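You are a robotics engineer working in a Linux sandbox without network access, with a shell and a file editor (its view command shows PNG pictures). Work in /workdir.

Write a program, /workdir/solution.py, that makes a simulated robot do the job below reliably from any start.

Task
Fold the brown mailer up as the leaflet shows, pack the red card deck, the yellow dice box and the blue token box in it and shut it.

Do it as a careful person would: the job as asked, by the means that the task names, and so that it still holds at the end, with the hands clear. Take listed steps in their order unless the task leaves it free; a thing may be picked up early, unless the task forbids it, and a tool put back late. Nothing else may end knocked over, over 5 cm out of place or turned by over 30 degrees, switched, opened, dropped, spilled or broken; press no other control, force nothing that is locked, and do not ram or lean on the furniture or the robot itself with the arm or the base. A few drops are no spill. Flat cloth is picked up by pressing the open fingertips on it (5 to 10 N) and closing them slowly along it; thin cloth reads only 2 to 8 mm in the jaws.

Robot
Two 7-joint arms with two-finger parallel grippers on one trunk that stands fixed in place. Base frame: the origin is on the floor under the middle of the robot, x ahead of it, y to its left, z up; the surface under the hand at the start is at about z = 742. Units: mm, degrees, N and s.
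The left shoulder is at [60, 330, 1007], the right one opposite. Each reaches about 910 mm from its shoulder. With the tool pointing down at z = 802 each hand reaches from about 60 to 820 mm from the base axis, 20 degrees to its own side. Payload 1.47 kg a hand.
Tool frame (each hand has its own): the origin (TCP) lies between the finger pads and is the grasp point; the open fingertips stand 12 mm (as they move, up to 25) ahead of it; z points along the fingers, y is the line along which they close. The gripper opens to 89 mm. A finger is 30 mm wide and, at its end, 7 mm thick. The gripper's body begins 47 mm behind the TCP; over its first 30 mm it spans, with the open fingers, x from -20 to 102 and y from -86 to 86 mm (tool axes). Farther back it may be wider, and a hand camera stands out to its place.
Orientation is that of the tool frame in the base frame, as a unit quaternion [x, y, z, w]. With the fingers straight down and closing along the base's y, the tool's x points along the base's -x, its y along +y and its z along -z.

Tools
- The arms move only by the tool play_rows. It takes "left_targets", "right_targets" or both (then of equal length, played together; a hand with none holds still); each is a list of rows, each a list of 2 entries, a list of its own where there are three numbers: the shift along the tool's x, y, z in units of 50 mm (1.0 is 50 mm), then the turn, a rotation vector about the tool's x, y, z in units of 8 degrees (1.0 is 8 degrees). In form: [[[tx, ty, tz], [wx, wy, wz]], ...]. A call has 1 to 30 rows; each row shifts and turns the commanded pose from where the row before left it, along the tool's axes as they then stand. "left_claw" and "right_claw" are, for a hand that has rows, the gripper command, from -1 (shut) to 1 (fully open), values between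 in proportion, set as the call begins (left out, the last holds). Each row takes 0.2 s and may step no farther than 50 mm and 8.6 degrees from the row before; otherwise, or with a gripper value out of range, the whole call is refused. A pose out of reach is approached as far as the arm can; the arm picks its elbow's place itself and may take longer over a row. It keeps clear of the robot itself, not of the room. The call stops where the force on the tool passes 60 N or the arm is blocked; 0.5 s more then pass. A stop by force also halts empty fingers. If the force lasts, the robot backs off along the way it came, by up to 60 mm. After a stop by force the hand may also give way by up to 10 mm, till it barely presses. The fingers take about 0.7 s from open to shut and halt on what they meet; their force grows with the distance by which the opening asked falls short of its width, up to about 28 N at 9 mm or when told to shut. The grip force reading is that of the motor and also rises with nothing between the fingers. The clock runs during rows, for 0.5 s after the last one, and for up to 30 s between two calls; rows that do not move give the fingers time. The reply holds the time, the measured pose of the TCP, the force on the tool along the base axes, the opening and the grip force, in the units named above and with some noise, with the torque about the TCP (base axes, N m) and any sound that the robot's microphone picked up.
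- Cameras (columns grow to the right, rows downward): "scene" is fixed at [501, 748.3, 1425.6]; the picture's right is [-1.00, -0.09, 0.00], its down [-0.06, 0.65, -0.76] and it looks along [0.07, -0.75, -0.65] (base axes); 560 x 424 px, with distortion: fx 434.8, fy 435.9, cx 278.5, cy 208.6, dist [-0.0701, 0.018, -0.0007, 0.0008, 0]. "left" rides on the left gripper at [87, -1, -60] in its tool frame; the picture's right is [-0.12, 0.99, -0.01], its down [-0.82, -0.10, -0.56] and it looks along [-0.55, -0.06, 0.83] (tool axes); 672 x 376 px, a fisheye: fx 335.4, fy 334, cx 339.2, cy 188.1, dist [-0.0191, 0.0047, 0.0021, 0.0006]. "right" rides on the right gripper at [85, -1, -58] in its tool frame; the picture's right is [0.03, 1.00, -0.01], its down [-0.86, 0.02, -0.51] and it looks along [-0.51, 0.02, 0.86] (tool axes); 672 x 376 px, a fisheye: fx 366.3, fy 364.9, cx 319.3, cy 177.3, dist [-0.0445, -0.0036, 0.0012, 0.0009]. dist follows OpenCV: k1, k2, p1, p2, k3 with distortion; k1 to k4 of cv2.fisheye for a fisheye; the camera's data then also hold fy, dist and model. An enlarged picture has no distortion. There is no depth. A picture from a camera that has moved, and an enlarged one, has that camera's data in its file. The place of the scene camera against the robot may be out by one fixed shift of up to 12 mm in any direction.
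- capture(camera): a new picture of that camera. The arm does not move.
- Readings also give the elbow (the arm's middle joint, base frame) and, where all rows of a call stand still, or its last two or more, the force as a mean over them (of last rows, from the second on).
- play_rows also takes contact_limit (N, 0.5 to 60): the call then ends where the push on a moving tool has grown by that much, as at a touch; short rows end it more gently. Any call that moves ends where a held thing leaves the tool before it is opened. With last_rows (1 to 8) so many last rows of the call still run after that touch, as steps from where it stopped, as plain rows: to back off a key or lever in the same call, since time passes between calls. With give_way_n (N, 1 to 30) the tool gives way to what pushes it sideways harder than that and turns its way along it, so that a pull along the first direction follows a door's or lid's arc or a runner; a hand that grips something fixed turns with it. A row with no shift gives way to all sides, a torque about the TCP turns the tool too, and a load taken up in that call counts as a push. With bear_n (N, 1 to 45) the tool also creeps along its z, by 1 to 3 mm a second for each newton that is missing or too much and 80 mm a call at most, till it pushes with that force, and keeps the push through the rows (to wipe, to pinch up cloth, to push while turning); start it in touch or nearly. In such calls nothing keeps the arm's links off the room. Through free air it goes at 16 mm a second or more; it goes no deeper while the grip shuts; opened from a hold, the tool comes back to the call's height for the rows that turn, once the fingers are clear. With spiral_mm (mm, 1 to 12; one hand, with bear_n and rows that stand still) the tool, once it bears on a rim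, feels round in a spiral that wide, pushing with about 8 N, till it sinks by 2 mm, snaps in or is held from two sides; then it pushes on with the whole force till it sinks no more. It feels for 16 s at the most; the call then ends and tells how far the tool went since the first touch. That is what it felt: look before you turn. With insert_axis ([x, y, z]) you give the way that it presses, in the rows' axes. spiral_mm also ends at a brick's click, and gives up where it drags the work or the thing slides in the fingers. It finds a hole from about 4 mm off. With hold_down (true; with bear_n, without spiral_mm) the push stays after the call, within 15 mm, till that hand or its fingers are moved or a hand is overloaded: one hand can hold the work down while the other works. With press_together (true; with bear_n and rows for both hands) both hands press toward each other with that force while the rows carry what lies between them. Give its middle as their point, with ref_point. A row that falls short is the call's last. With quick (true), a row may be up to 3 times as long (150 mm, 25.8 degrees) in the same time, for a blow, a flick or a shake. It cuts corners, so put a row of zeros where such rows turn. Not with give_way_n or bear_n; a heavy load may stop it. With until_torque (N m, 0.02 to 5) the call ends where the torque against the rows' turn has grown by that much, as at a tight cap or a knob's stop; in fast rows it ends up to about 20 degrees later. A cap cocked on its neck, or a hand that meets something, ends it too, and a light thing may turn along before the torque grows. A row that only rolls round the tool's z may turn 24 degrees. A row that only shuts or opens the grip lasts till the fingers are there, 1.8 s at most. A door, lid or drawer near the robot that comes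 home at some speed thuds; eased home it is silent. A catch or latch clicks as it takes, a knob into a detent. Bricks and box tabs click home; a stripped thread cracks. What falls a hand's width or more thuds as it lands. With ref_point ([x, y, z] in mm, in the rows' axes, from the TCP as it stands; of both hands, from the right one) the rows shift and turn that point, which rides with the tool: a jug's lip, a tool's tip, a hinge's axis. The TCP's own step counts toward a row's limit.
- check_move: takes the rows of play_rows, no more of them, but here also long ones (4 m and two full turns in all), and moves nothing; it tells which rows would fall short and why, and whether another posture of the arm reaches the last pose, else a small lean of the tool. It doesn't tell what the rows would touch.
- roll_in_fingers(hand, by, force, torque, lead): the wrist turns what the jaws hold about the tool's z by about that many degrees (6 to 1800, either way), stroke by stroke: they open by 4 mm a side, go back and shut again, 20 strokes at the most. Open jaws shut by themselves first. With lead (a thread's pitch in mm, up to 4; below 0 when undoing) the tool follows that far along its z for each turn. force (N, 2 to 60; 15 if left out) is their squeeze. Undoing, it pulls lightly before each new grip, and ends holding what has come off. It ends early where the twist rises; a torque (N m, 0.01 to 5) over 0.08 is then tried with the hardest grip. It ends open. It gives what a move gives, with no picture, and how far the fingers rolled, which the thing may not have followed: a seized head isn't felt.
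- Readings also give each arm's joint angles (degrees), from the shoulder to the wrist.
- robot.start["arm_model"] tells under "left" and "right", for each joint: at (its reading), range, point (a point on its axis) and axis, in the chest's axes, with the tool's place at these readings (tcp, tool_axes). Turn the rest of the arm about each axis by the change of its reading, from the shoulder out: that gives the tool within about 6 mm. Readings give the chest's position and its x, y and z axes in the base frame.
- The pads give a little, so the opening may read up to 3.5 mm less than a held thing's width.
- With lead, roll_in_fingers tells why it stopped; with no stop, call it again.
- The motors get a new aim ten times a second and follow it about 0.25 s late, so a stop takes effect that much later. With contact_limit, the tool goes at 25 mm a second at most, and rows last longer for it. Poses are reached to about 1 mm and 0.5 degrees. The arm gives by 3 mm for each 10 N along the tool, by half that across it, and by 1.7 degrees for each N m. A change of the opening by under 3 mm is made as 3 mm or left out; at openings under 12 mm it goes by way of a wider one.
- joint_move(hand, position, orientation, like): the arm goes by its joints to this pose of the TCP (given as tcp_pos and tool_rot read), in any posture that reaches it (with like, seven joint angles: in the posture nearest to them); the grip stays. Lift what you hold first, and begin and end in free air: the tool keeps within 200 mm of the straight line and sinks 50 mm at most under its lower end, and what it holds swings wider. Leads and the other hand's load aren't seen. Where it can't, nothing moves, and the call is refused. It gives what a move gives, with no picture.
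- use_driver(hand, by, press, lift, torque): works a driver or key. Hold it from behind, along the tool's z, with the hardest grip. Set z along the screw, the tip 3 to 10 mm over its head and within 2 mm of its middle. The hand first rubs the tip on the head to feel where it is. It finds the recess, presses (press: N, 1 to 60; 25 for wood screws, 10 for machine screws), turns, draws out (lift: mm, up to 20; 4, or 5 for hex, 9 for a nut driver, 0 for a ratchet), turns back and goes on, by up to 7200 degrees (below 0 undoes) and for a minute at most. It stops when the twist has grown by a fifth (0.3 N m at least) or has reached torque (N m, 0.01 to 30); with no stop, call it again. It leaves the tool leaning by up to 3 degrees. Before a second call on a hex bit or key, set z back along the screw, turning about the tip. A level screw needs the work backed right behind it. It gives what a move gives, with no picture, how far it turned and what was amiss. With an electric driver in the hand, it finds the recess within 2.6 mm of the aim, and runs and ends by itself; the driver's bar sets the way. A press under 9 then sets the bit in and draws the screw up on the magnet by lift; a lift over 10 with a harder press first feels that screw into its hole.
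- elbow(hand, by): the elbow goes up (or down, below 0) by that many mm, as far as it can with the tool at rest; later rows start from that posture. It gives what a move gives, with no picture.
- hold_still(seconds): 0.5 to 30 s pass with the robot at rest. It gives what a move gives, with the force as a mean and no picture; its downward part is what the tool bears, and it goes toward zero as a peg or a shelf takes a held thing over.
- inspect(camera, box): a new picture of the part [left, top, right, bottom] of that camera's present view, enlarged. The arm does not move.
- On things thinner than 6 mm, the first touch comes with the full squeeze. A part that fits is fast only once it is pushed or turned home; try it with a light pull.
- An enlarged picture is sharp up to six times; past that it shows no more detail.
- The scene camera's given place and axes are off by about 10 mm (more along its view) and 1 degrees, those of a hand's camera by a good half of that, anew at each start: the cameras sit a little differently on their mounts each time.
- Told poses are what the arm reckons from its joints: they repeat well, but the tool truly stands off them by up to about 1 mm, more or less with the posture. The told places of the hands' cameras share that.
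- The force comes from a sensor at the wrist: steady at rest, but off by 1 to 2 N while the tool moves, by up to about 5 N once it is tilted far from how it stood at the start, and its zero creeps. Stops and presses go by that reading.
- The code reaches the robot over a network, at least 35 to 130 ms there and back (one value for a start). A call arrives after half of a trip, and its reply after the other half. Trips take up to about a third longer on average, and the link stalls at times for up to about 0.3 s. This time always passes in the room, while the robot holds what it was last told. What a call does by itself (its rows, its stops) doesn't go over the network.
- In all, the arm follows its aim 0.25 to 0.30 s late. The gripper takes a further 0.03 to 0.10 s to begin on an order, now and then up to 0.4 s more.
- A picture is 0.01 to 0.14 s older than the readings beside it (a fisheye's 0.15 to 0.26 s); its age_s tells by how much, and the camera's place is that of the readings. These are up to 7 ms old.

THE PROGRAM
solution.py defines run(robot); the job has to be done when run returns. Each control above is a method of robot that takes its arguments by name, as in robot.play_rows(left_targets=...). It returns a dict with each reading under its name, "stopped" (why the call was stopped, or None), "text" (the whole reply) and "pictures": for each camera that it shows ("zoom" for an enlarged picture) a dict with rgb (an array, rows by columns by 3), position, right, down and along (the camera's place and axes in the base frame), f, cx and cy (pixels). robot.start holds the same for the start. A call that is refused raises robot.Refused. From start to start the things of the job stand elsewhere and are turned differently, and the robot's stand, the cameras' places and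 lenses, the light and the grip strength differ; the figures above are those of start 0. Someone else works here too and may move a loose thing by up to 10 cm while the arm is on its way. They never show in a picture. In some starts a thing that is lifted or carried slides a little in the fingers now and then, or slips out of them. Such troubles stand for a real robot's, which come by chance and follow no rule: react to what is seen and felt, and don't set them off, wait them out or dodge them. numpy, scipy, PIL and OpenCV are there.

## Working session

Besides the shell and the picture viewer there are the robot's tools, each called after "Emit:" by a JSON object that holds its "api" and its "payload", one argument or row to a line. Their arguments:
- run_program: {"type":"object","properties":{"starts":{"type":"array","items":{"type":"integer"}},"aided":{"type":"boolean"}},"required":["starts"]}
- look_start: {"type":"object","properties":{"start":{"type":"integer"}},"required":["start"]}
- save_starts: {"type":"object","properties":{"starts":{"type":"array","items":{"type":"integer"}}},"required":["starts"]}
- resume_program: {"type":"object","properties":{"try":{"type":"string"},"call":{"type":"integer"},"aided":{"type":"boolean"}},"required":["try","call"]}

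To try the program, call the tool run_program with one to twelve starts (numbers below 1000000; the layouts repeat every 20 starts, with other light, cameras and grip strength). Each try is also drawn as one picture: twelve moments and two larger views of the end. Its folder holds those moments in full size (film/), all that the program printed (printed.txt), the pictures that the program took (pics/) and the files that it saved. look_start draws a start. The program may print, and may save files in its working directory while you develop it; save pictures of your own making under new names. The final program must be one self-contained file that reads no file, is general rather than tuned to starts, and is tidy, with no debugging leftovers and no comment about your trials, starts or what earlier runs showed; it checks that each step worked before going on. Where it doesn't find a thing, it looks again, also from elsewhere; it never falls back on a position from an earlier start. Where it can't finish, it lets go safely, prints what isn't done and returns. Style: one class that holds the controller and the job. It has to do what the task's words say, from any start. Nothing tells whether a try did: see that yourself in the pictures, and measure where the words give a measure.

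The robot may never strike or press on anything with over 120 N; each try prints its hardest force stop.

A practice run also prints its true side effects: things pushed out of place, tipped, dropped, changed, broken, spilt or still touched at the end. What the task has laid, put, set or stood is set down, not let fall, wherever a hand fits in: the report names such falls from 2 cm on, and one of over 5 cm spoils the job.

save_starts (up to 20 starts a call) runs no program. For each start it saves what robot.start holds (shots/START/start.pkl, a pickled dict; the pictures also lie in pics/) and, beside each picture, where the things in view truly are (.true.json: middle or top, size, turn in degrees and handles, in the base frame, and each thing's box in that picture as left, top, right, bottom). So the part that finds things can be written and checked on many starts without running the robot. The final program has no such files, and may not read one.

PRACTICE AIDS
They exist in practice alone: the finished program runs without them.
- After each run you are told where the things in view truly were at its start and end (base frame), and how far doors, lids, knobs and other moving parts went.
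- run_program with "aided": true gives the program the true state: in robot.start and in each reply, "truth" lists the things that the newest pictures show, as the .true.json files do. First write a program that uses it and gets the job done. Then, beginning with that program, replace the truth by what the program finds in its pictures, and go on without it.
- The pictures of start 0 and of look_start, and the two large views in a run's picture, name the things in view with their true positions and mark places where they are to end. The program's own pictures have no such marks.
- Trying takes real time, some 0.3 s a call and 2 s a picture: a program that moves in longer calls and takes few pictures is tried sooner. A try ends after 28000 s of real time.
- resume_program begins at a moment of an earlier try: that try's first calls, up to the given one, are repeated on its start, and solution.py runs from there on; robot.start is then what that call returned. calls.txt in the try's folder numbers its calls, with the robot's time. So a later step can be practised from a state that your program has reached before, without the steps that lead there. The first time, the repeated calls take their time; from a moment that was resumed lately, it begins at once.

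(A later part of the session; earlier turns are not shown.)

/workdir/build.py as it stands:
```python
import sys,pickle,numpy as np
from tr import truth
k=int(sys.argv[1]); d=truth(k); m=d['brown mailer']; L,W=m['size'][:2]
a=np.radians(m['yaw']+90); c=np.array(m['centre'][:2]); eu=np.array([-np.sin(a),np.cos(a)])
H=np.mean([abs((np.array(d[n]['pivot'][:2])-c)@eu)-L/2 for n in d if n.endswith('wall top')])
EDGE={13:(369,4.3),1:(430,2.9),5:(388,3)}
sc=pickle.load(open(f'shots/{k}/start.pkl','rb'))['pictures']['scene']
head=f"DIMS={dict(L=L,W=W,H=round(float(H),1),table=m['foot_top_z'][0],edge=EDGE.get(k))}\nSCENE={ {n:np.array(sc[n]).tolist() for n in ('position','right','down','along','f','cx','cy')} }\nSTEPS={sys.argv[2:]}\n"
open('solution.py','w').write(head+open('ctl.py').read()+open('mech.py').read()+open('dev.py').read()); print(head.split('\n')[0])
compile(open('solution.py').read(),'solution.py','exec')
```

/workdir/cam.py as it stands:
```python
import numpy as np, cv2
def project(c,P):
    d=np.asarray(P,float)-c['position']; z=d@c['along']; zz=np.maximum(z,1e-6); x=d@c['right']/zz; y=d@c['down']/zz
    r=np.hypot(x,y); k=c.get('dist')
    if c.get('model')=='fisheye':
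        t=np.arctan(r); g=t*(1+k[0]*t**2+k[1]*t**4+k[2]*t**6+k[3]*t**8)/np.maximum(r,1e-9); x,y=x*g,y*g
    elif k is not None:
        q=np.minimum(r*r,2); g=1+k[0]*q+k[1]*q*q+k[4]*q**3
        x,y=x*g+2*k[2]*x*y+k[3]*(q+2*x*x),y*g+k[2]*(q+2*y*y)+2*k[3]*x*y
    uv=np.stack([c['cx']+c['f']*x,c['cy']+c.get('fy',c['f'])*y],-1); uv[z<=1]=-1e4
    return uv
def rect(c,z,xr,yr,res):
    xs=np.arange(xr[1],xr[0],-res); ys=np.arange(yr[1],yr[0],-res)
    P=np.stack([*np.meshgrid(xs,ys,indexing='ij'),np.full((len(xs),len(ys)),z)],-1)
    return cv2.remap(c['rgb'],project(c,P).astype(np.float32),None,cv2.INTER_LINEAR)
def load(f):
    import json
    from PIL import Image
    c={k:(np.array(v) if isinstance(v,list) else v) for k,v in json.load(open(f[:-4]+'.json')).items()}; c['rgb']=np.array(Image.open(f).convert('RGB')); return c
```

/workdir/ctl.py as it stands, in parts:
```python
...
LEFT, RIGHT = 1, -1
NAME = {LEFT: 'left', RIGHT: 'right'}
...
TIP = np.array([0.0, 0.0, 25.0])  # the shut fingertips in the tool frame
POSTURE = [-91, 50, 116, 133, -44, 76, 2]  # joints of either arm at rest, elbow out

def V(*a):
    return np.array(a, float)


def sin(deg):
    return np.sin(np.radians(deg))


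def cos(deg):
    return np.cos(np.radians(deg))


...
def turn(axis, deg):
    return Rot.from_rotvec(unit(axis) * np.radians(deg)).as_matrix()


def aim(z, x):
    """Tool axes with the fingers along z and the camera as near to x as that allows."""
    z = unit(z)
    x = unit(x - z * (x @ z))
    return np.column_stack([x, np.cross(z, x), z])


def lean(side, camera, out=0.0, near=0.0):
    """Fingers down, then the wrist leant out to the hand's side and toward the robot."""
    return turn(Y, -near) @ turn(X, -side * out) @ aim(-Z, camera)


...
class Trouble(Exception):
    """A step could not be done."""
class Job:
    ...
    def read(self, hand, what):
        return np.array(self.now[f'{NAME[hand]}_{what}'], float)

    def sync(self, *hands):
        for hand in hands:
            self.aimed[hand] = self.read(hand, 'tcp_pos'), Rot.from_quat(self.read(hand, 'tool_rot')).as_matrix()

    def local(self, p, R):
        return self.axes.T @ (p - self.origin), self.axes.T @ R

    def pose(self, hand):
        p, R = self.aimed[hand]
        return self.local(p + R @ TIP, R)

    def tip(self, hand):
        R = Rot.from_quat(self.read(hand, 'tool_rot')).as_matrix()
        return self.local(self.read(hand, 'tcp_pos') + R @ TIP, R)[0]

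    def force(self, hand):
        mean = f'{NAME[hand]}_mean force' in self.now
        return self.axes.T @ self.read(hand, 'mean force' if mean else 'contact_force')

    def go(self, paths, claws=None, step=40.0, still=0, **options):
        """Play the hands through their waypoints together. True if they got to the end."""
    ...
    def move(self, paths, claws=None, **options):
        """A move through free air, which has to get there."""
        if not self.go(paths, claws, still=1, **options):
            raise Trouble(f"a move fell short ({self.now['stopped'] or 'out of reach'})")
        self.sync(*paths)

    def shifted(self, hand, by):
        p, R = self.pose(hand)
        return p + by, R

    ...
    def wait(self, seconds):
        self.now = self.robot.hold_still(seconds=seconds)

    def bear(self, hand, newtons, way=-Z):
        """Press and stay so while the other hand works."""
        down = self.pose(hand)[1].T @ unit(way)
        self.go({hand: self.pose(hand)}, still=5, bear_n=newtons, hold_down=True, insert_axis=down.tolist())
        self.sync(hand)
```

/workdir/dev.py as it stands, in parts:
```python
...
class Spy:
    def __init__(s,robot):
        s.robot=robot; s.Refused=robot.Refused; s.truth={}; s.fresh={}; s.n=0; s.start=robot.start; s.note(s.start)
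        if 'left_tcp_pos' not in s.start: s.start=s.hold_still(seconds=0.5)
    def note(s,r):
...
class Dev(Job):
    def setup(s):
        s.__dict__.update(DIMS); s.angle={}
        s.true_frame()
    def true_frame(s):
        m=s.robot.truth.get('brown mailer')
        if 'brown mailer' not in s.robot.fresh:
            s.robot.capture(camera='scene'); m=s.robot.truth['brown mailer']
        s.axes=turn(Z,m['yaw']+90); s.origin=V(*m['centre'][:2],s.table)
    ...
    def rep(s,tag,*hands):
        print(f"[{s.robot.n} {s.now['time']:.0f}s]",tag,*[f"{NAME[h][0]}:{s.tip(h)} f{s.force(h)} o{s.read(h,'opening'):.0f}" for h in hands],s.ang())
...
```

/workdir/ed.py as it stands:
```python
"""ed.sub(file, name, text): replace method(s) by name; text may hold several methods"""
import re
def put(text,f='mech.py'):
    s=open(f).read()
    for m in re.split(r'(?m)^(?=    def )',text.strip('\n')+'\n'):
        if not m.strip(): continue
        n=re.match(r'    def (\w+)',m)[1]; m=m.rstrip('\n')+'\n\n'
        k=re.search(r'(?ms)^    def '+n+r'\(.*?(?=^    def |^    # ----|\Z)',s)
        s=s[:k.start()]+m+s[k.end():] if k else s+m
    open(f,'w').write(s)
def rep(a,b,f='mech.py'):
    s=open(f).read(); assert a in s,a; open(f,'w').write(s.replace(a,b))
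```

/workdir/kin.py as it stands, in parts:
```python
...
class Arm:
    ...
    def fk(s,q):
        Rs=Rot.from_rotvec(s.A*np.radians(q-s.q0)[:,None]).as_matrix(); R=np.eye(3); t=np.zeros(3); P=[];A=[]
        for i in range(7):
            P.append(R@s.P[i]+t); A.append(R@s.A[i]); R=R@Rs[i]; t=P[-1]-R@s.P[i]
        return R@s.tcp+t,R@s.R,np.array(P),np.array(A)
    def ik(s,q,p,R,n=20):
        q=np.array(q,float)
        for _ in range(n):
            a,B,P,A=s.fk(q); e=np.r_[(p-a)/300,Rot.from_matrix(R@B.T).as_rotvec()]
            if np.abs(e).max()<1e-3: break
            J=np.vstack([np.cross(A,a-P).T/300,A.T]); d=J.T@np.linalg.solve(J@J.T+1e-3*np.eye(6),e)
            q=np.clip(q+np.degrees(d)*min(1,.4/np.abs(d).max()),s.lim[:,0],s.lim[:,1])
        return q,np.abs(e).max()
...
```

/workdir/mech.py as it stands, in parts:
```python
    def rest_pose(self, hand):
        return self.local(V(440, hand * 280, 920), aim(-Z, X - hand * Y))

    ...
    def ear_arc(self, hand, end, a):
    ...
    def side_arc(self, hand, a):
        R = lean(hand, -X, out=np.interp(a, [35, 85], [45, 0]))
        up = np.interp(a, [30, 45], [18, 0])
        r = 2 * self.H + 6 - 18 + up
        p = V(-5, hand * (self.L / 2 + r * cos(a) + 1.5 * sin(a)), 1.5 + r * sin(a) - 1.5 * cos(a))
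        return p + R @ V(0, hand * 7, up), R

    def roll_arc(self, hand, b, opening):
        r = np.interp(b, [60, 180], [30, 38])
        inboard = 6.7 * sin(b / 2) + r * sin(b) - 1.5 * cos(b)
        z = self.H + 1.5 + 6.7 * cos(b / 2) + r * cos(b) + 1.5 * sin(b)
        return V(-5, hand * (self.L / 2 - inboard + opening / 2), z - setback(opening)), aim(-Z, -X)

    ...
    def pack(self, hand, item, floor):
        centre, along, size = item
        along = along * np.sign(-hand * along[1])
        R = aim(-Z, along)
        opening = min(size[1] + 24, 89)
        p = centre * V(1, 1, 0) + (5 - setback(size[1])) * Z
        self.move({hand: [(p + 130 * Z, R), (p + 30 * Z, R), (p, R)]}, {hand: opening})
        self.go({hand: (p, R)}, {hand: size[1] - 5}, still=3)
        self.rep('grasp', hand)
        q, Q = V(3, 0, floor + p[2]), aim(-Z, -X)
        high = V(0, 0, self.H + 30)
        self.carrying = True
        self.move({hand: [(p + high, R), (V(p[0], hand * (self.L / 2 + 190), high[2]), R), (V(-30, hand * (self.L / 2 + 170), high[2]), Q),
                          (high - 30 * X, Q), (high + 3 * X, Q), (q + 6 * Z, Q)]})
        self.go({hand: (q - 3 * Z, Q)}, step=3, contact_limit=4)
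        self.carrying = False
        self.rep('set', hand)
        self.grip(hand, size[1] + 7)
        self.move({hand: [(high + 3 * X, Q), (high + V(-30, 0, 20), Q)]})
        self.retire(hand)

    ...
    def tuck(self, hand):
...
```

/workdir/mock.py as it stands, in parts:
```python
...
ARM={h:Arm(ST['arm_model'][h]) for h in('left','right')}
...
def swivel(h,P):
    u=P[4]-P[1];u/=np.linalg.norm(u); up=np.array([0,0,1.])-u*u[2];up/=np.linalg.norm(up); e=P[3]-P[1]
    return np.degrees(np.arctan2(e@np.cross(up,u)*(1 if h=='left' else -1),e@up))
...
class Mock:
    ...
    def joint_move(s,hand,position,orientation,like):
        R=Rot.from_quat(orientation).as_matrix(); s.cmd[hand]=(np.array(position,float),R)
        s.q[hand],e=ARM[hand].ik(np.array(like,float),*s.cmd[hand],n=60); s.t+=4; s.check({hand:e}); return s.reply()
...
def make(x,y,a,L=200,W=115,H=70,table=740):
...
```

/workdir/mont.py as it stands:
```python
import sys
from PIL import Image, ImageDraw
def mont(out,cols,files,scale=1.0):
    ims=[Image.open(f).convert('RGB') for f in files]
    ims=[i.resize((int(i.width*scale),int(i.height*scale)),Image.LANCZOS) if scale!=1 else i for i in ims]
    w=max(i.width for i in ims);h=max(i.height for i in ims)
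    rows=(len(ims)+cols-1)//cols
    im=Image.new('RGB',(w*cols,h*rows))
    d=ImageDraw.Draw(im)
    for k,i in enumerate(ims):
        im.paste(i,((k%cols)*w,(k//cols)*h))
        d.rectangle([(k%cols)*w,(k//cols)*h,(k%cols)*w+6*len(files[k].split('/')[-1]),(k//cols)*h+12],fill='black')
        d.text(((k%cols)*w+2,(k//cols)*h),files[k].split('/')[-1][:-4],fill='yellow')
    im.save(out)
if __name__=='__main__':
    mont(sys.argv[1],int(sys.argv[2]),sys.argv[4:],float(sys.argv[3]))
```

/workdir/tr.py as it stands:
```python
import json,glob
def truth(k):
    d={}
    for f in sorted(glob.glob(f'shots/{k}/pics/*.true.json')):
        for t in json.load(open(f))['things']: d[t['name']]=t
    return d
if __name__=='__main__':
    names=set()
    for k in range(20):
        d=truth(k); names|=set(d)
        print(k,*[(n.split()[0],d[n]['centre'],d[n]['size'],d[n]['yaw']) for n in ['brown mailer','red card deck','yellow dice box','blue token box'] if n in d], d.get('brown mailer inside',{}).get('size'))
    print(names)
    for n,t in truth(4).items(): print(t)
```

Emit:
{"api": "resume_program", "payload": {
  "try": "036_start13",
  "call": 197,
  "aided": true
}}

```text
start 13: the program ran to its end; ended at 543 s after 34 calls; force stops 0; side effects: none; picture: runs/039_start13/film.png
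truly, at the start (base frame, mm): brown mailer middle [457.0, 5.0, 735.0], turned -78.0 degrees; red card deck middle [532.0, -316.0, 742.0], turned 134.0 degrees; brown mailer inside top [461.0, 6.0, 737.0], turned -78.0 degrees; yellow dice box middle [571.0, 452.0, 742.0], turned 62.0 degrees; blue token box middle [725.0, -213.0, 742.0], turned 17.0 degrees; brown mailer left inner wall middle [412.0, 214.0, 735.0], turned to 0.0 degrees (shut 90.0, open 0.0); brown mailer left wall top middle [420.0, 179.0, 735.0], turned to 0.0 degrees (shut 90.0, open 0.0); brown mailer left outer wall middle [427.0, 143.0, 735.0], turned to -0.0 degrees (shut 90.0, open 0.0); brown mailer left back ear middle [517.0, 151.0, 735.0], turned to 0.0 degrees (shut 90.0, open 0.0); brown mailer left front ear middle [342.0, 113.0, 735.0], turned to -0.0 degrees (shut 90.0, open 0.0); brown mailer right front ear middle [397.0, -141.0, 735.0], turned to -0.0 degrees (shut 90.0, open 0.0); brown mailer right inner wall middle [502.0, -205.0, 735.0], turned to 0.0 degrees (shut 90.0, open 0.0); brown mailer right wall top middle [494.0, -170.0, 735.0], turned to 0.0 degrees (shut 90.0, open 0.0); brown mailer left lid wing middle [608.0, 161.0, 735.0], turned to 0.0 degrees (shut 90.0, open 0.0); brown mailer right outer wall middle [487.0, -134.0, 735.0], turned to -0.0 degrees (shut 90.0, open 0.0); brown mailer back wall middle [546.0, 24.0, 735.0], turned to -0.0 degrees (shut 90.0, open 0.0)
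truly, at the end (base frame, mm): brown mailer middle [501.0, 0.0, 735.0], turned -89.0 degrees; red card deck middle [504.0, -1.0, 745.0], turned -179.0 degrees; yellow dice box middle [503.0, -1.0, 778.0], turned 1.0 degrees; blue token box middle [502.0, -1.0, 762.0], turned -178.0 degrees; brown mailer right wall top middle [504.0, -105.0, 802.0], turned to 88.3 degrees (shut 90.0, open 0.0); brown mailer right lid wing middle [504.0, -97.0, 778.0], turned to 90.4 degrees (shut 90.0, open 0.0); brown mailer left wall top middle [498.0, 105.0, 802.0], turned to 89.4 degrees (shut 90.0, open 0.0); brown mailer right outer wall middle [504.0, -109.0, 769.0], turned to 89.6 degrees (shut 90.0, open 0.0); brown mailer right inner wall middle [504.0, -101.0, 769.0], turned to 91.1 degrees (shut 90.0, open 0.0); brown mailer right front ear middle [471.0, -106.0, 767.0], turned to 89.5 degrees (shut 90.0, open 0.0); brown mailer right back ear middle [535.0, -104.0, 767.0], turned to 89.5 degrees (shut 90.0, open 0.0); brown mailer left lid wing middle [499.0, 95.0, 778.0], turned to 93.7 degrees (shut 90.0, open 0.0); brown mailer left inner wall middle [499.0, 101.0, 769.0], turned to 89.9 degrees (shut 90.0, open 0.0); brown mailer left outer wall middle [498.0, 108.0, 769.0], turned to 89.6 degrees (shut 90.0, open 0.0); brown mailer lid middle [501.0, 0.0, 803.0], turned to 87.9 degrees (shut 90.0, open 0.0); brown mailer left back ear middle [530.0, 105.0, 767.0], turned to 89.5 degrees (shut 90.0, open 0.0)
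truly, parts that move: brown mailer left inner wall turns from 90 (shut) to 0 (open) degrees: 0 at the start, 0 to 89.9 on the way, 89.9 at the end; brown mailer left wall top turns from 90 (shut) to 0 (open) degrees: 0 at the start, 0 to 89.5 on the way, 89.4 at the end; brown mailer left outer wall turns from 90 (shut) to 0 (open) degrees: -0 at the start, -0 to 89.6 on the way, 89.6 at the end; brown mailer left back ear turns from 90 (shut) to 0 (open) degrees: 0 at the start, 0 to 89.5 on the way, 89.5 at the end; brown mailer left front ear turns from 90 (shut) to 0 (open) degrees: -0 at the start, -0 to 89.5 on the way, 89.5 at the end; brown mailer right front ear turns from 90 (shut) to 0 (open) degrees: -0 at the start, -0 to 90 on the way, 89.5 at the end; brown mailer right inner wall turns from 90 (shut) to 0 (open) degrees: 0 at the start, 0 to 91.1 on the way, 91.1 at the end; brown mailer right wall top turns from 90 (shut) to 0 (open) degrees: 0 at the start, 0 to 88.3 on the way, 88.3 at the end
ll 5
[7 473s] at flap l:[ 57.6  79.4 200.4] f[-0.6 -0.3  0.3] o70 LLW=94 LWT=90 L=-2 RLW=90 RWT=88 TF=1 M=[0. 0. 1.] 1.0 t0
   joints [ -6.6  30.    4.6 115.5  87.6  88.9  35. ] [ -73.2  101.4   82.9  128.6  -68.6   51.6 -137.5]
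[8 475s] pinched l:[ 57.6  79.  201.1] f[-0.4 -0.8  0.3] o3 LLW=94 LWT=90 RLW=90 RWT=88 M=[0. 0. 1.] 1.0 t0
[9 479s] (20, 70) l:[ -2.7  79.5 173.8] f[-1.9  1.9  5.6] o3 r:[  -4.7 -101.3   70.8] f[-2.3  0.5 21.6] o0 LLW=94 LWT=90 L=19 RLW=90 RWT=88 TF=70 M=[0. 0. 1.] 1.0 t0
[10 481s] (40, 82) l:[-34.3  79.7 141. ] f[-4.8  2.5  3.4] o3 r:[  -4.4 -101.5   70.8] f[-1.9  0.5 21.6] o0 LLW=94 LWT=90 RLW=90 RWT=88 TF=79 M=[ 1. -0.  1.] 0.0 t0
[12 488s] back l:[ -4.2  79.5 178.9] f[-0.5  0.2  1.5] o3 LLW=94 LWT=90 L=24 RLW=90 RWT=88 TF=46 M=[ 1. -0.  1.] 0.0 t0
[14 490s] out l:[ -4.4 124.2 178.2] f[-0.6 -0.2  0.3] o20 LLW=94 LWT=90 L=23 RLW=90 RWT=88 M=[ 1. -0.  1.] 0.0 t0
== look after call 15
== elbow(1,170) after call 15
== tuck(1) after call 16
[18 497s] (22, 52) l:[ 11.5  63.5 180.7] f[-1.3 -0.7  1.7] o56 r:[  -3.5 -101.6   70.8] f[-1.9  0.2 21.5] o0 LLW=94 LWT=90 L=24 RLW=90 RWT=88 TF=46 M=[0. 0. 1.] 0.0 t0
[19 498s] (34, 92) l:[ -6.7  63.3 151.3] f[-3.6  1.3  4.5] o57 r:[  -3.6 -101.6   70.8] f[-1.8  0.3 21.4] o0 LLW=94 LWT=90 L=36 RLW=90 RWT=88 TF=88 M=[0. 0. 1.] 0.0 t0
[20 500s] (50, 118) l:[-10.9  63.1 119.9] f[-4.   1.5  4. ] o56 r:[  -3.4 -101.6   70.8] f[-1.2  0.6 21.3] o0 LLW=94 LWT=90 RLW=90 RWT=88 M=[1. 0. 1.] 0.0 t0
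[21 502s] (60, 117) l:[-19.3  63.2 108. ] f[-4.2  1.   2.9] o56 r:[  -3.4 -101.6   70.8] f[-1.3  0.6 21.3] o0 LLW=94 LWT=90 RLW=90 RWT=88 M=[1. 0. 1.] 0.0 t0
[22 503s] (66, 113) l:[-26.   63.1  99.4] f[-3.7  0.7  2.5] o56 r:[  -3.4 -101.6   70.8] f[-1.2  0.7 21.2] o0 LLW=94 LWT=90 RLW=90 RWT=88 M=[1. 0. 1.] 0.0 t0
[25 505s] 68 l:[-30.7  63.5 107.8] f[ 3.1 -2.   2.8] o56 r:[  -3.4 -101.4   70.8] f[-1.2  0.8 21.3] o0 LLW=94 LWT=89 RLW=90 RWT=88 M=[-2.  1.  1.] 1.0 t0
[26 507s] 87 l:[-35.9  63.5  89.5] f[ 1.2 -0.9  3.3] o56 r:[  -3.4 -101.4   70.7] f[-1.1  0.8 21.1] o0 LLW=94 LWT=89 RLW=90 RWT=88 M=[-2.  1.  1.] 1.0 t0
[28 515s] pressed l:[-36.2  63.9  85.5] f[-1.1  1.9 11.6] o56 LLW=94 LWT=89 RLW=90 RWT=88 M=[-2.  1.  1.] 1.0 t0
[30 521s] free l:[-35.6  63.1 160.2] f[-0.8 -0.4  0.3] o56 LLW=94 LWT=89 L=88 RLW=90 RWT=88 M=[-2.  1.  1.] 1.0 t0
== s.move({-1:s.shifted(-1,V(0,-30,50))}) after call 32
== wait(20) after call 33
== rep('end') after call 34
[34 543s] end LLW=94 LWT=89 RLW=90 RWT=88 M=[-2.  1.  1.] 1.0 t0
```

```bash
cd /workdir && cp mech.py mech_v1.py && cp ctl.py ctl_v1.py
python3 mont.py v/a.png 3 0.9 $(ls runs/039_start13/pics/*.png | tail -2)
```

```text
(no output)
```

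View /workdir/v/a.png

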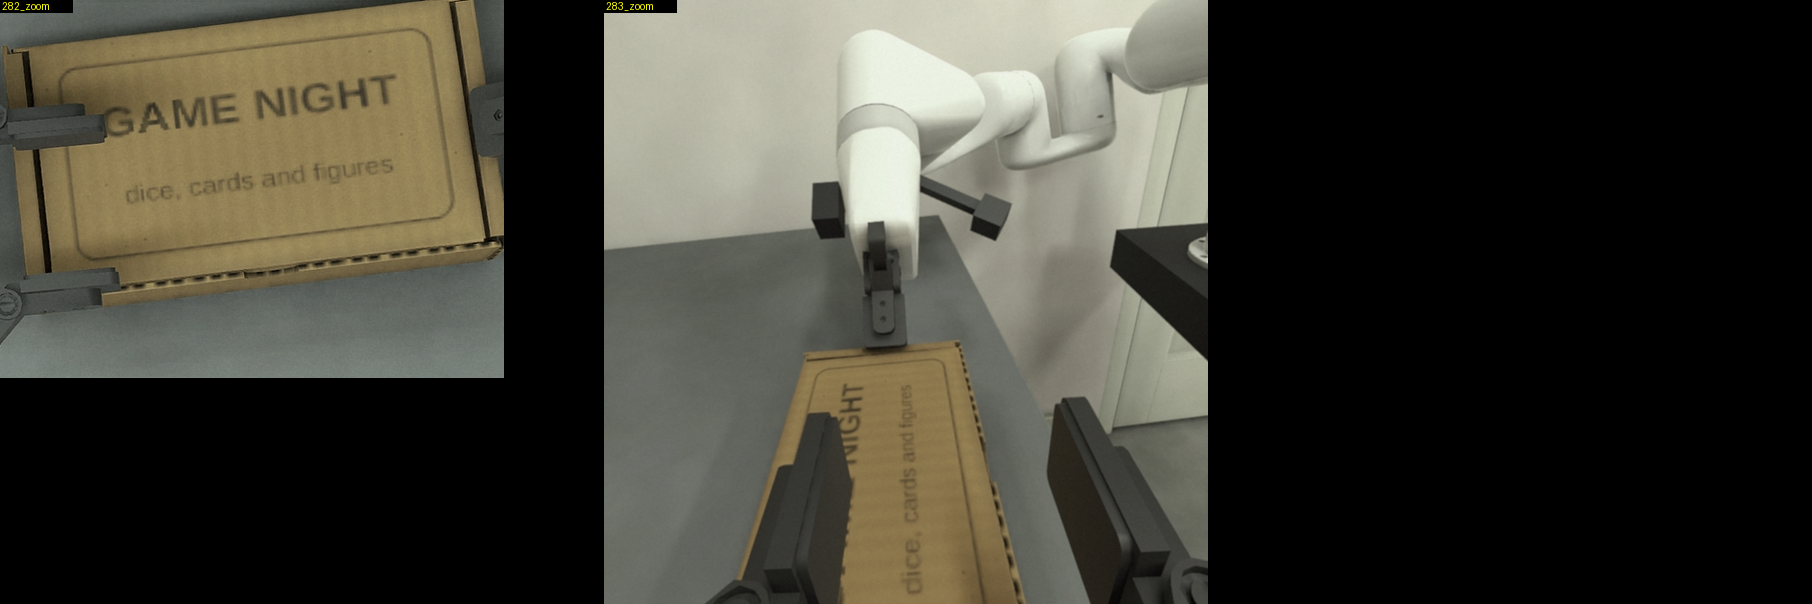

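```bash
cd /workdir && cat kin.py && cat > sw.py <<'E'
import mock,numpy as np,sys
from mock import *
def sweep(h,p,R):
    a=ARM[h]; out={}
    q0=np.array([-91,50,116,133,-44,76,2.]); p0,R0=a.fk(q0)[:2]; w=Rot.from_matrix(R@R0.T).as_rotvec()
    for f in np.linspace(0,1,12): q0,e=a.ik(q0,p0+(p-p0)*f,Rot.from_rotvec(w*f).as_matrix()@R0)
    if e>.01: return out
    for sg in(1,-1):
        q=q0.copy()
        for i in range(90):
            pp,RR,P,A=a.fk(q); s=swivel(h,P); out[s]=(q.copy(),P.copy())
            if not -25<s<130: break
            n=np.linalg.svd(np.vstack([np.cross(A,pp-P).T/300,A.T]))[2][-1]; d=swivel(h,a.fk(q+n)[2])-s
            q,e=a.ik(q+n*np.sign(d)*sg*7,p,R)
            if e>.01 or abs(swivel(h,a.fk(q)[2])-s)<.02: break
    return out
def ok(h,q,P): return np.minimum(q-ARM[h].lim[:,0],ARM[h].lim[:,1]-q).min()>8 and P[3][1]>-540 and abs(q[5])>20 and abs(q[1])>10
if __name__=='__main__':
  for pl in [(480,-100,0),(480,0,0),(480,100,0),(480,0,-15),(480,0,15),(560,-100,0),(560,0,0),(560,100,0),(560,180,0)]:
    s,g=make(*pl); V,X,Y,Z,lean,aim=[g[k] for k in'V X Y Z lean aim'.split()]; h=-1
    K=dict(hold=(V(-57,-45,48),lean(h,Y,out=30)),earF=s.ear_arc(h,-1,-60),earB=s.ear_arc(h,1,155),side14=(s.side_arc(h,14)[0]-30*Y,s.side_arc(h,14)[1]),roll=s.roll_arc(h,-40,54),wing=(V(60,-190,124),lean(h,Y,out=60)),steady=(V(-5,-94,78),lean(h,-X,out=50)),look=(V(-70,-200,320),aim(-Z,-X)))
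    o=[]
    for n,(p,R) in K.items():
        r=sweep('right',s.origin+s.axes@(p-R@g['TIP']),s.axes@R); good=[k for k,v in r.items() if ok('right',*v)]
        o.append(f"{n} {min(good):3.0f}..{max(good):3.0f}" if good else f"{n}     none")
    print(f'{str(pl):16s}',' | '.join(o))
E
python3 sw.py
```

```text
import numpy as np, pickle
from scipy.spatial.transform import Rotation as Rot
class Arm:
    def __init__(s,m,chest=(0,0,1007.)):
        s.q0=np.array(m['at']); s.lim=np.array(m['range']); s.P=np.array(m['point'])+chest
        s.A=np.array(m['axis']); s.A/=np.linalg.norm(s.A,axis=1)[:,None]
        s.tcp=np.array(m['tcp'])+chest; s.R=Rot.from_matrix(np.array(m['tool_axes']).T).as_matrix()
    def fk(s,q):
        Rs=Rot.from_rotvec(s.A*np.radians(q-s.q0)[:,None]).as_matrix(); R=np.eye(3); t=np.zeros(3); P=[];A=[]
        for i in range(7):
            P.append(R@s.P[i]+t); A.append(R@s.A[i]); R=R@Rs[i]; t=P[-1]-R@s.P[i]
        return R@s.tcp+t,R@s.R,np.array(P),np.array(A)
    def ik(s,q,p,R,n=20):
        q=np.array(q,float)
        for _ in range(n):
            a,B,P,A=s.fk(q); e=np.r_[(p-a)/300,Rot.from_matrix(R@B.T).as_rotvec()]
            if np.abs(e).max()<1e-3: break
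            J=np.vstack([np.cross(A,a-P).T/300,A.T]); d=J.T@np.linalg.solve(J@J.T+1e-3*np.eye(6),e)
            q=np.clip(q+np.degrees(d)*min(1,.4/np.abs(d).max()),s.lim[:,0],s.lim[:,1])
        return q,np.abs(e).max()
if __name__=='__main__':
    np.set_printoptions(precision=1,suppress=True)
    st=pickle.load(open('shots/1/start.pkl','rb'))
    for h,seq in (('left',[[27.1,-1.0,-10.9,113.0,-0.2,68.1,-165.8],[25.9,2.7,-10.1,121.3,0.6,56.1,-76.8],[22.8,17.7,-1.7,126,0.8,36.1,-161.7]]),('right',[[175.6,-57.3,-104.4,29.3,-47.7,130,-144.7],[127.1,-61.9,-96,126.7,-78.1,66.5,-106.2]])):
        a=Arm(st['arm_model'][h]); q=a.q0; print(h,q)
        for t in seq:
            p0,R0,_,_=a.fk(q); p1,R1,P,_=a.fk(np.array(t)); w=Rot.from_matrix(R0.T@R1).as_rotvec()
            for f in np.linspace(0,1,20): q,e=a.ik(q,p0+(p1-p0)*f,R0@Rot.from_rotvec(w*f).as_matrix())
            print(q,t,P[3]); q=np.array(t)
        print(a.fk(np.array([20,20,0,90,0,70,0.]))[:3])
(480, -100, 0)   hold -26.. 46 | earF     none | earB  39.. 51 | side14     none | roll  14.. 52 | wing -26.. 39 | steady     none | look  12..131
(480, 0, 0)      hold -29.. 64 | earF     none | earB  38..108 | side14     none | roll -10..116 | wing -27.. 47 | steady     none | look   9..132
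(480, 100, 0)    hold -26..110 | earF     none | earB  35..109 | side14     none | roll -23..122 | wing -26.. 57 | steady  69..107 | look   5..133
(480, 0, -15)    hold -25.. 70 | earF     none | earB  38..106 | side14     none | roll  11..118 | wing -29.. 44 | steady     none | look  13..133
(480, 0, 15)     hold -26..110 | earF     none | earB  36..109 | side14     none | roll   7..118 | wing -25.. 66 | steady     none | look  18..134
(560, -100, 0)   hold -26.. 53 | earF     none | earB  33.. 61 | side14     none | roll   5..119 | wing -28.. 47 | steady     none | look  16..131
(560, 0, 0)      hold -28..110 | earF     none | earB  32..111 | side14     none | roll  -8..120 | wing -25.. 54 | steady  60.. 60 | look  11..134
(560, 100, 0)    hold -25..110 | earF  71.. 80 | earB  27..108 | side14     none | roll -19..127 | wing -27..108 | steady  54..106 | look -21..132
(560, 180, 0)    hold -27..113 | earF  73..104 | earB  -2..111 | side14  54.. 68 | roll -27..130 | wing -26..110 | steady  63..107 | look -28..132
```

```bash
cd /workdir
cat > /tmp/w.py <<'E'
import sys; sys.path.insert(0,'/workdir')
import pickle,numpy as np,cv2
from cam import *; from tr import truth
T=[]
for k in (19,17,6,7,9,3):
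    st=pickle.load(open(f'shots/{k}/start.pkl','rb')); m=truth(k)['brown mailer']; z=m['foot_top_z'][0]
    for n in ('left','right'):
        c={a:(np.array(b) if isinstance(b,list) else b) for a,b in st['pictures'][n].items()}
        im=rect(c,z,(200,1100),(-800,800),3.5).copy(); cv2.putText(im,f'{k}{n[0]}',(5,20),0,.7,(255,0,255),2); T.append(im)
    print(k,st['left_tcp_pos'],st['right_tcp_pos'],st['left_tool_rot'],st['right_tool_rot'])
print({a:b for a,b in c.items() if a!='rgb'})
cv2.imwrite('v/a.png',np.vstack([np.hstack(T[i:i+4]) for i in range(0,12,4)])[...,::-1])
E
python3 /tmp/w.py
```

```text
19 [462.9, -16.1, 1028.6] [421.1, -482.8, 1031.5] [0.0, 1.0, 0.0, 0.0] [0.0, 1.0, 0.0, 0.0]
17 [409.5, 342.5, 1041.2] [461.6, -34.0, 1036.6] [0.001, 1.0, 0.0, 0.0] [-0.001, 1.0, 0.0, 0.0]
6 [461.6, -33.1, 1009.0] [400.3, -500.4, 1062.3] [0.0, 1.0, -0.001, 0.0] [0.0, 1.0, -0.001, 0.0]
7 [388.1, 251.3, 1052.1] [443.6, -131.8, 979.7] [0.0, 1.0, 0.0, -0.001] [0.001, 1.0, 0.001, 0.0]
9 [450.8, 103.8, 970.1] [445.4, -326.1, 1057.6] [0.001, 1.0, 0.0, 0.0] [0.001, 1.0, 0.001, -0.001]
3 [389.7, 39.0, 1069.9] [402.0, -394.5, 1065.1] [0.0, 1.0, 0.0, 0.0] [0.0, 1.0, 0.0, 0.0]
{'position': array([ 310.4, -393. , 1127.5]), 'right': array([-0.0928,  0.9951, -0.0331]), 'down': array([0.8529, 0.0965, 0.5131]), 'along': array([ 0.5138,  0.0194, -0.8577]), 'f': 339.1, 'cx': 338.3, 'cy': 185.1, 'fy': 337.8, 'dist': array([-0.0486,  0.0136,  0.0014,  0.0001]), 'model': 'fisheye', 'age_s': 0.199}
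```

View /workdir/v/a.png

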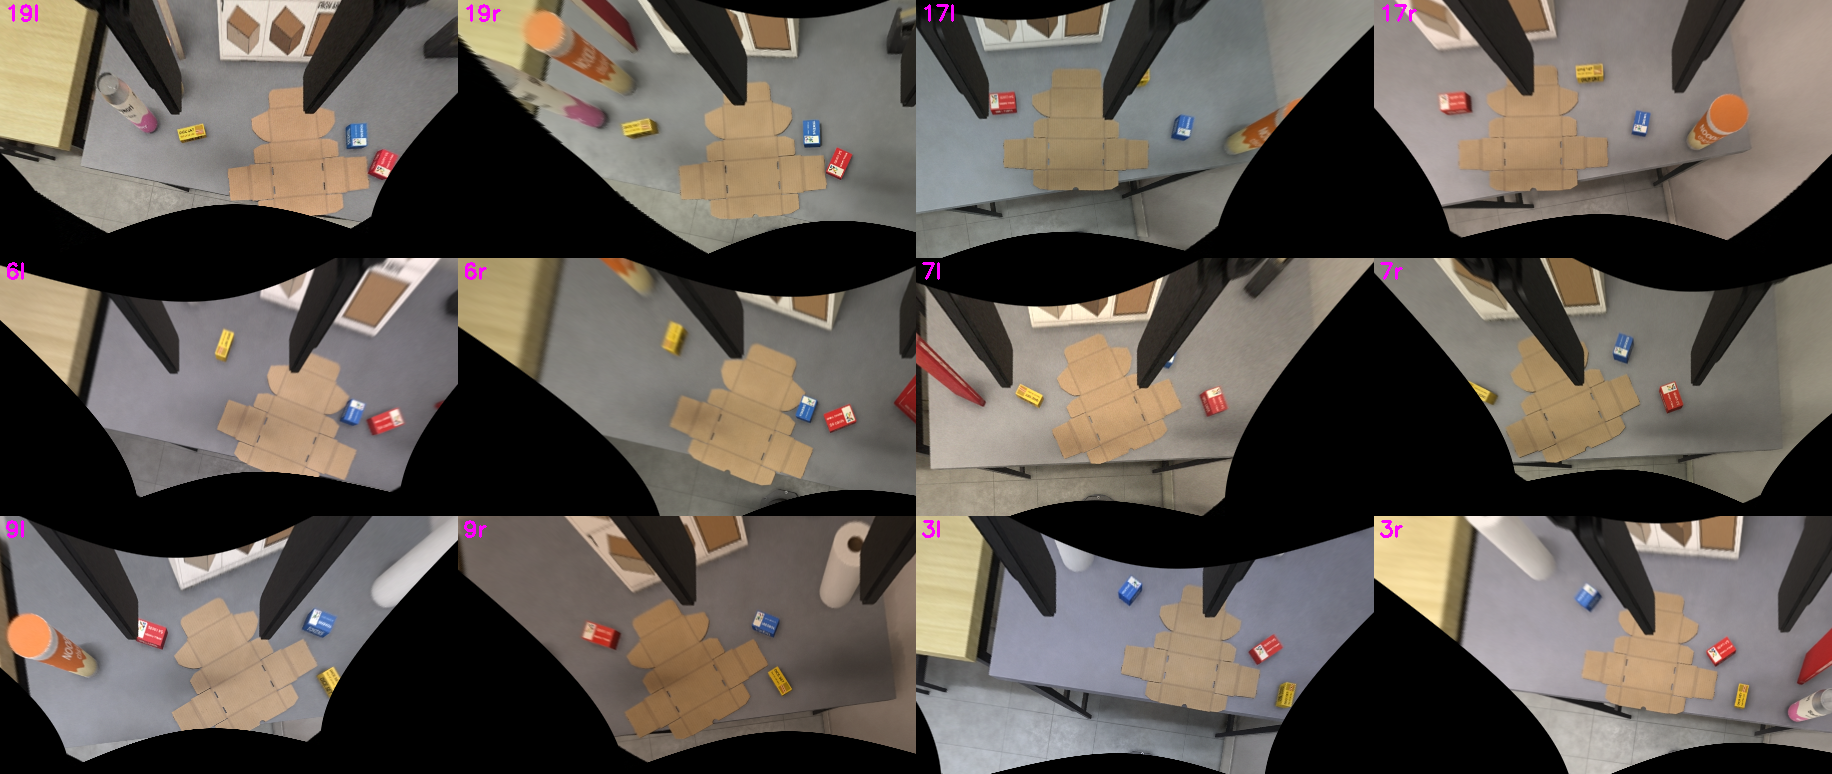

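```bash
cd /workdir && python3 - <<'E'
from ed import *
import re
s=open('ctl.py').read()
s=s[:s.index('    def rest_pose')]
s=s.replace("POSTURE = [-91, 50, 116, 133, -44, 76, 2]  # joints of either arm at rest, elbow out","POSTURE = [-91, 50, 116, 133, -44, 76, 2]  # either arm with its elbow out and its wrist mid-range")
s+='''    def skeleton(self, hand, joints):
        """The TCP, the tool's axes and each joint's point and axis, in the base frame."""
        model = self.arms[NAME[hand]]
        R, t, points, axes = np.eye(3), V(*self.now['chest position']), [], []
        for point, axis, by in zip(model['point'], model['axis'], joints - model['at']):
            points.append(R @ point + t)
            axes.append(R @ axis)
            R = R @ turn(axis, by)
            t = points[-1] - R @ point
        return R @ model['tcp'] + t, R @ np.transpose(model['tool_axes']), np.array(points), np.array(axes)

    def posture(self, hand, tcp, R, elbow):
        """Joint angles for a tool pose, with the elbow swung outward by that many degrees."""
        joints, limits = V(*POSTURE), np.transpose(self.arms[NAME[hand]]['range'])
        for i in range(60):
            p, Q, points, axes = self.skeleton(hand, joints)
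            J = np.vstack([np.cross(axes, p - points).T / 300, axes.T])
            inverse = J.T @ np.linalg.inv(J @ J.T + 1e-3 * np.eye(6))
            swing = np.r_[np.cross(axes[:3], points[3] - points[:3]) @ V(0, hand * sin(elbow), cos(elbow)), np.zeros(4)] / 200
            step = inverse @ (np.r_[(tcp - p) / 300, Rot.from_matrix(R @ Q.T).as_rotvec()] - J @ swing) + swing
            joints = np.clip(joints + np.degrees(step) / max(1, np.abs(step).max() / 0.2), *limits)
        return joints

    def travel(self, hand, p, R, elbow=30):
        """Go by the joints to a pose in free air; the elbow stays high, clear of a wall at the side."""
        tcp, R = self.origin + self.axes @ (p - R @ TIP), self.axes @ R
        self.now = self.robot.joint_move(hand=NAME[hand], position=tcp.tolist(),
                                         orientation=Rot.from_matrix(R).as_quat().tolist(),
                                         like=self.posture(hand, tcp, R, elbow).tolist())
        self.sync(hand)
        if self.now['stopped']:
            raise Trouble(f"the {NAME[hand]} arm was stopped ({self.now['stopped']})")

    def retire(self, *hands):
        """Take hands up and aside, to where their cameras overlook the work."""
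        for hand in hands:
            place = V(max(self.origin[0] - 90, 410), self.origin[1] + hand * 190, self.origin[2] + 320)
            place[1] = np.clip(place[1], -330, 330)
            self.travel(hand, *self.local(place, aim(-Z, -X - hand * 0.2 * Y)))

'''
s=s.replace("        self.carrying = False\n","        self.carrying = False\n        self.arms = robot.start.get('arm_model')\n",1)
open('ctl.py','w').write(s)
rep('''        s.__dict__.update(DIMS); s.angle={}
        s.true_frame()''','''        s.angle={}; s.arms=s.arms or ARMS
        if DIMS: s.__dict__.update(DIMS)
        else:
            d=s.robot.truth; m=d['brown mailer']; s.L,s.W=m['size'][:2]; s.table=m['foot_top_z'][0]
        s.true_frame()
    def collect(s):
        import pickle
        out=[]
        def snap(h,tag):
            s.wait(.5); r=s.robot.capture(camera=NAME[h]); c=dict(r['pictures'][NAME[h]]); c.update(hand=h,tag=tag,tool=Rot.from_quat(s.read(h,'tool_rot')).as_matrix(),tcp=s.read(h,'tcp_pos')); out.append(c)
        s.go({h:s.pose(h) for h in NAME},{h:0 for h in NAME})
        s.retire(LEFT,RIGHT)
        for h in NAME: snap(h,'rest')
        for h in NAME:
            for tag,p,R in (('in',V(60,h*110,260),lean(h,-h*Y,out=30)),('far',V(110,h*90,270),lean(h,X,near=20))):
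                s.travel(h,*s.local(s.origin+p,R)); snap(h,tag)
                like=s.posture(h,s.origin+p-R@TIP,R,30); print(tag,f"{s.now['time']:.0f}",s.read(h,'joint angles')-like,s.tip(h)-s.local(s.origin+p,R)[0],s.pose(h)[0]-s.tip(h))
            if h==LEFT: s.retire(h)
        R=s.axes.T@aim(-Z,X+Y)
        s.move({h:(V(0,0,25),R)}); s.go({h:(V(0,0,-15),R)},step=3,contact_limit=3); a=s.tip(h)[2]; s.bear(h,6); print('touch',a,s.tip(h),s.force(h))
        pickle.dump(dict(views=out,touch=(a+s.table,s.tip(h)[2]+s.table),truth=s.robot.truth),open('data.pkl','wb'))
        s.move({h:s.shifted(h,50*Z)})''','dev.py')
open('build.py','w').write('''import sys,pickle,numpy as np
from tr import truth
k=int(sys.argv[1]); DIMS=None; st=pickle.load(open(f'shots/{max(k,0)}/start.pkl','rb')); sc=st['pictures']['scene']
if k>=0:
    d=truth(k); m=d['brown mailer']; L,W=m['size'][:2]
    a=np.radians(m['yaw']+90); c=np.array(m['centre'][:2]); eu=np.array([-np.sin(a),np.cos(a)])
    H=np.mean([abs((np.array(d[n]['pivot'][:2])-c)@eu)-L/2 for n in d if n.endswith('wall top')])
    DIMS=dict(L=L,W=W,H=round(float(H),1),table=m['foot_top_z'][0],edge={13:(369,4.3),1:(430,2.9),5:(388,3)}.get(k))
head=f"DIMS={DIMS}\\nSCENE={ {n:np.array(sc[n]).tolist() for n in ('position','right','down','along','f','cx','cy')} }\\nSTEPS={sys.argv[2:]}\\nARMS={st['arm_model']}\\n"
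open('solution.py','w').write(head+open('ctl.py').read()+open('mech.py').read()+open('dev.py').read())
compile(open('solution.py').read(),'solution.py','exec')
''')
E
python3 build.py -1 collect && grep -c array solution.py && head -4 solution.py | tail -1 | cut -c1-300
```

```text
Traceback (most recent call last):
  File "<stdin>", line 4, in <module>
ValueError: substring not found
Traceback (most recent call last):
  File "/workdir/build.py", line 3, in <module>
    k=int(sys.argv[1]); d=truth(k); m=d['brown mailer']; L,W=m['size'][:2]
                                      ~^^^^^^^^^^^^^^^^
KeyError: 'brown mailer'
```

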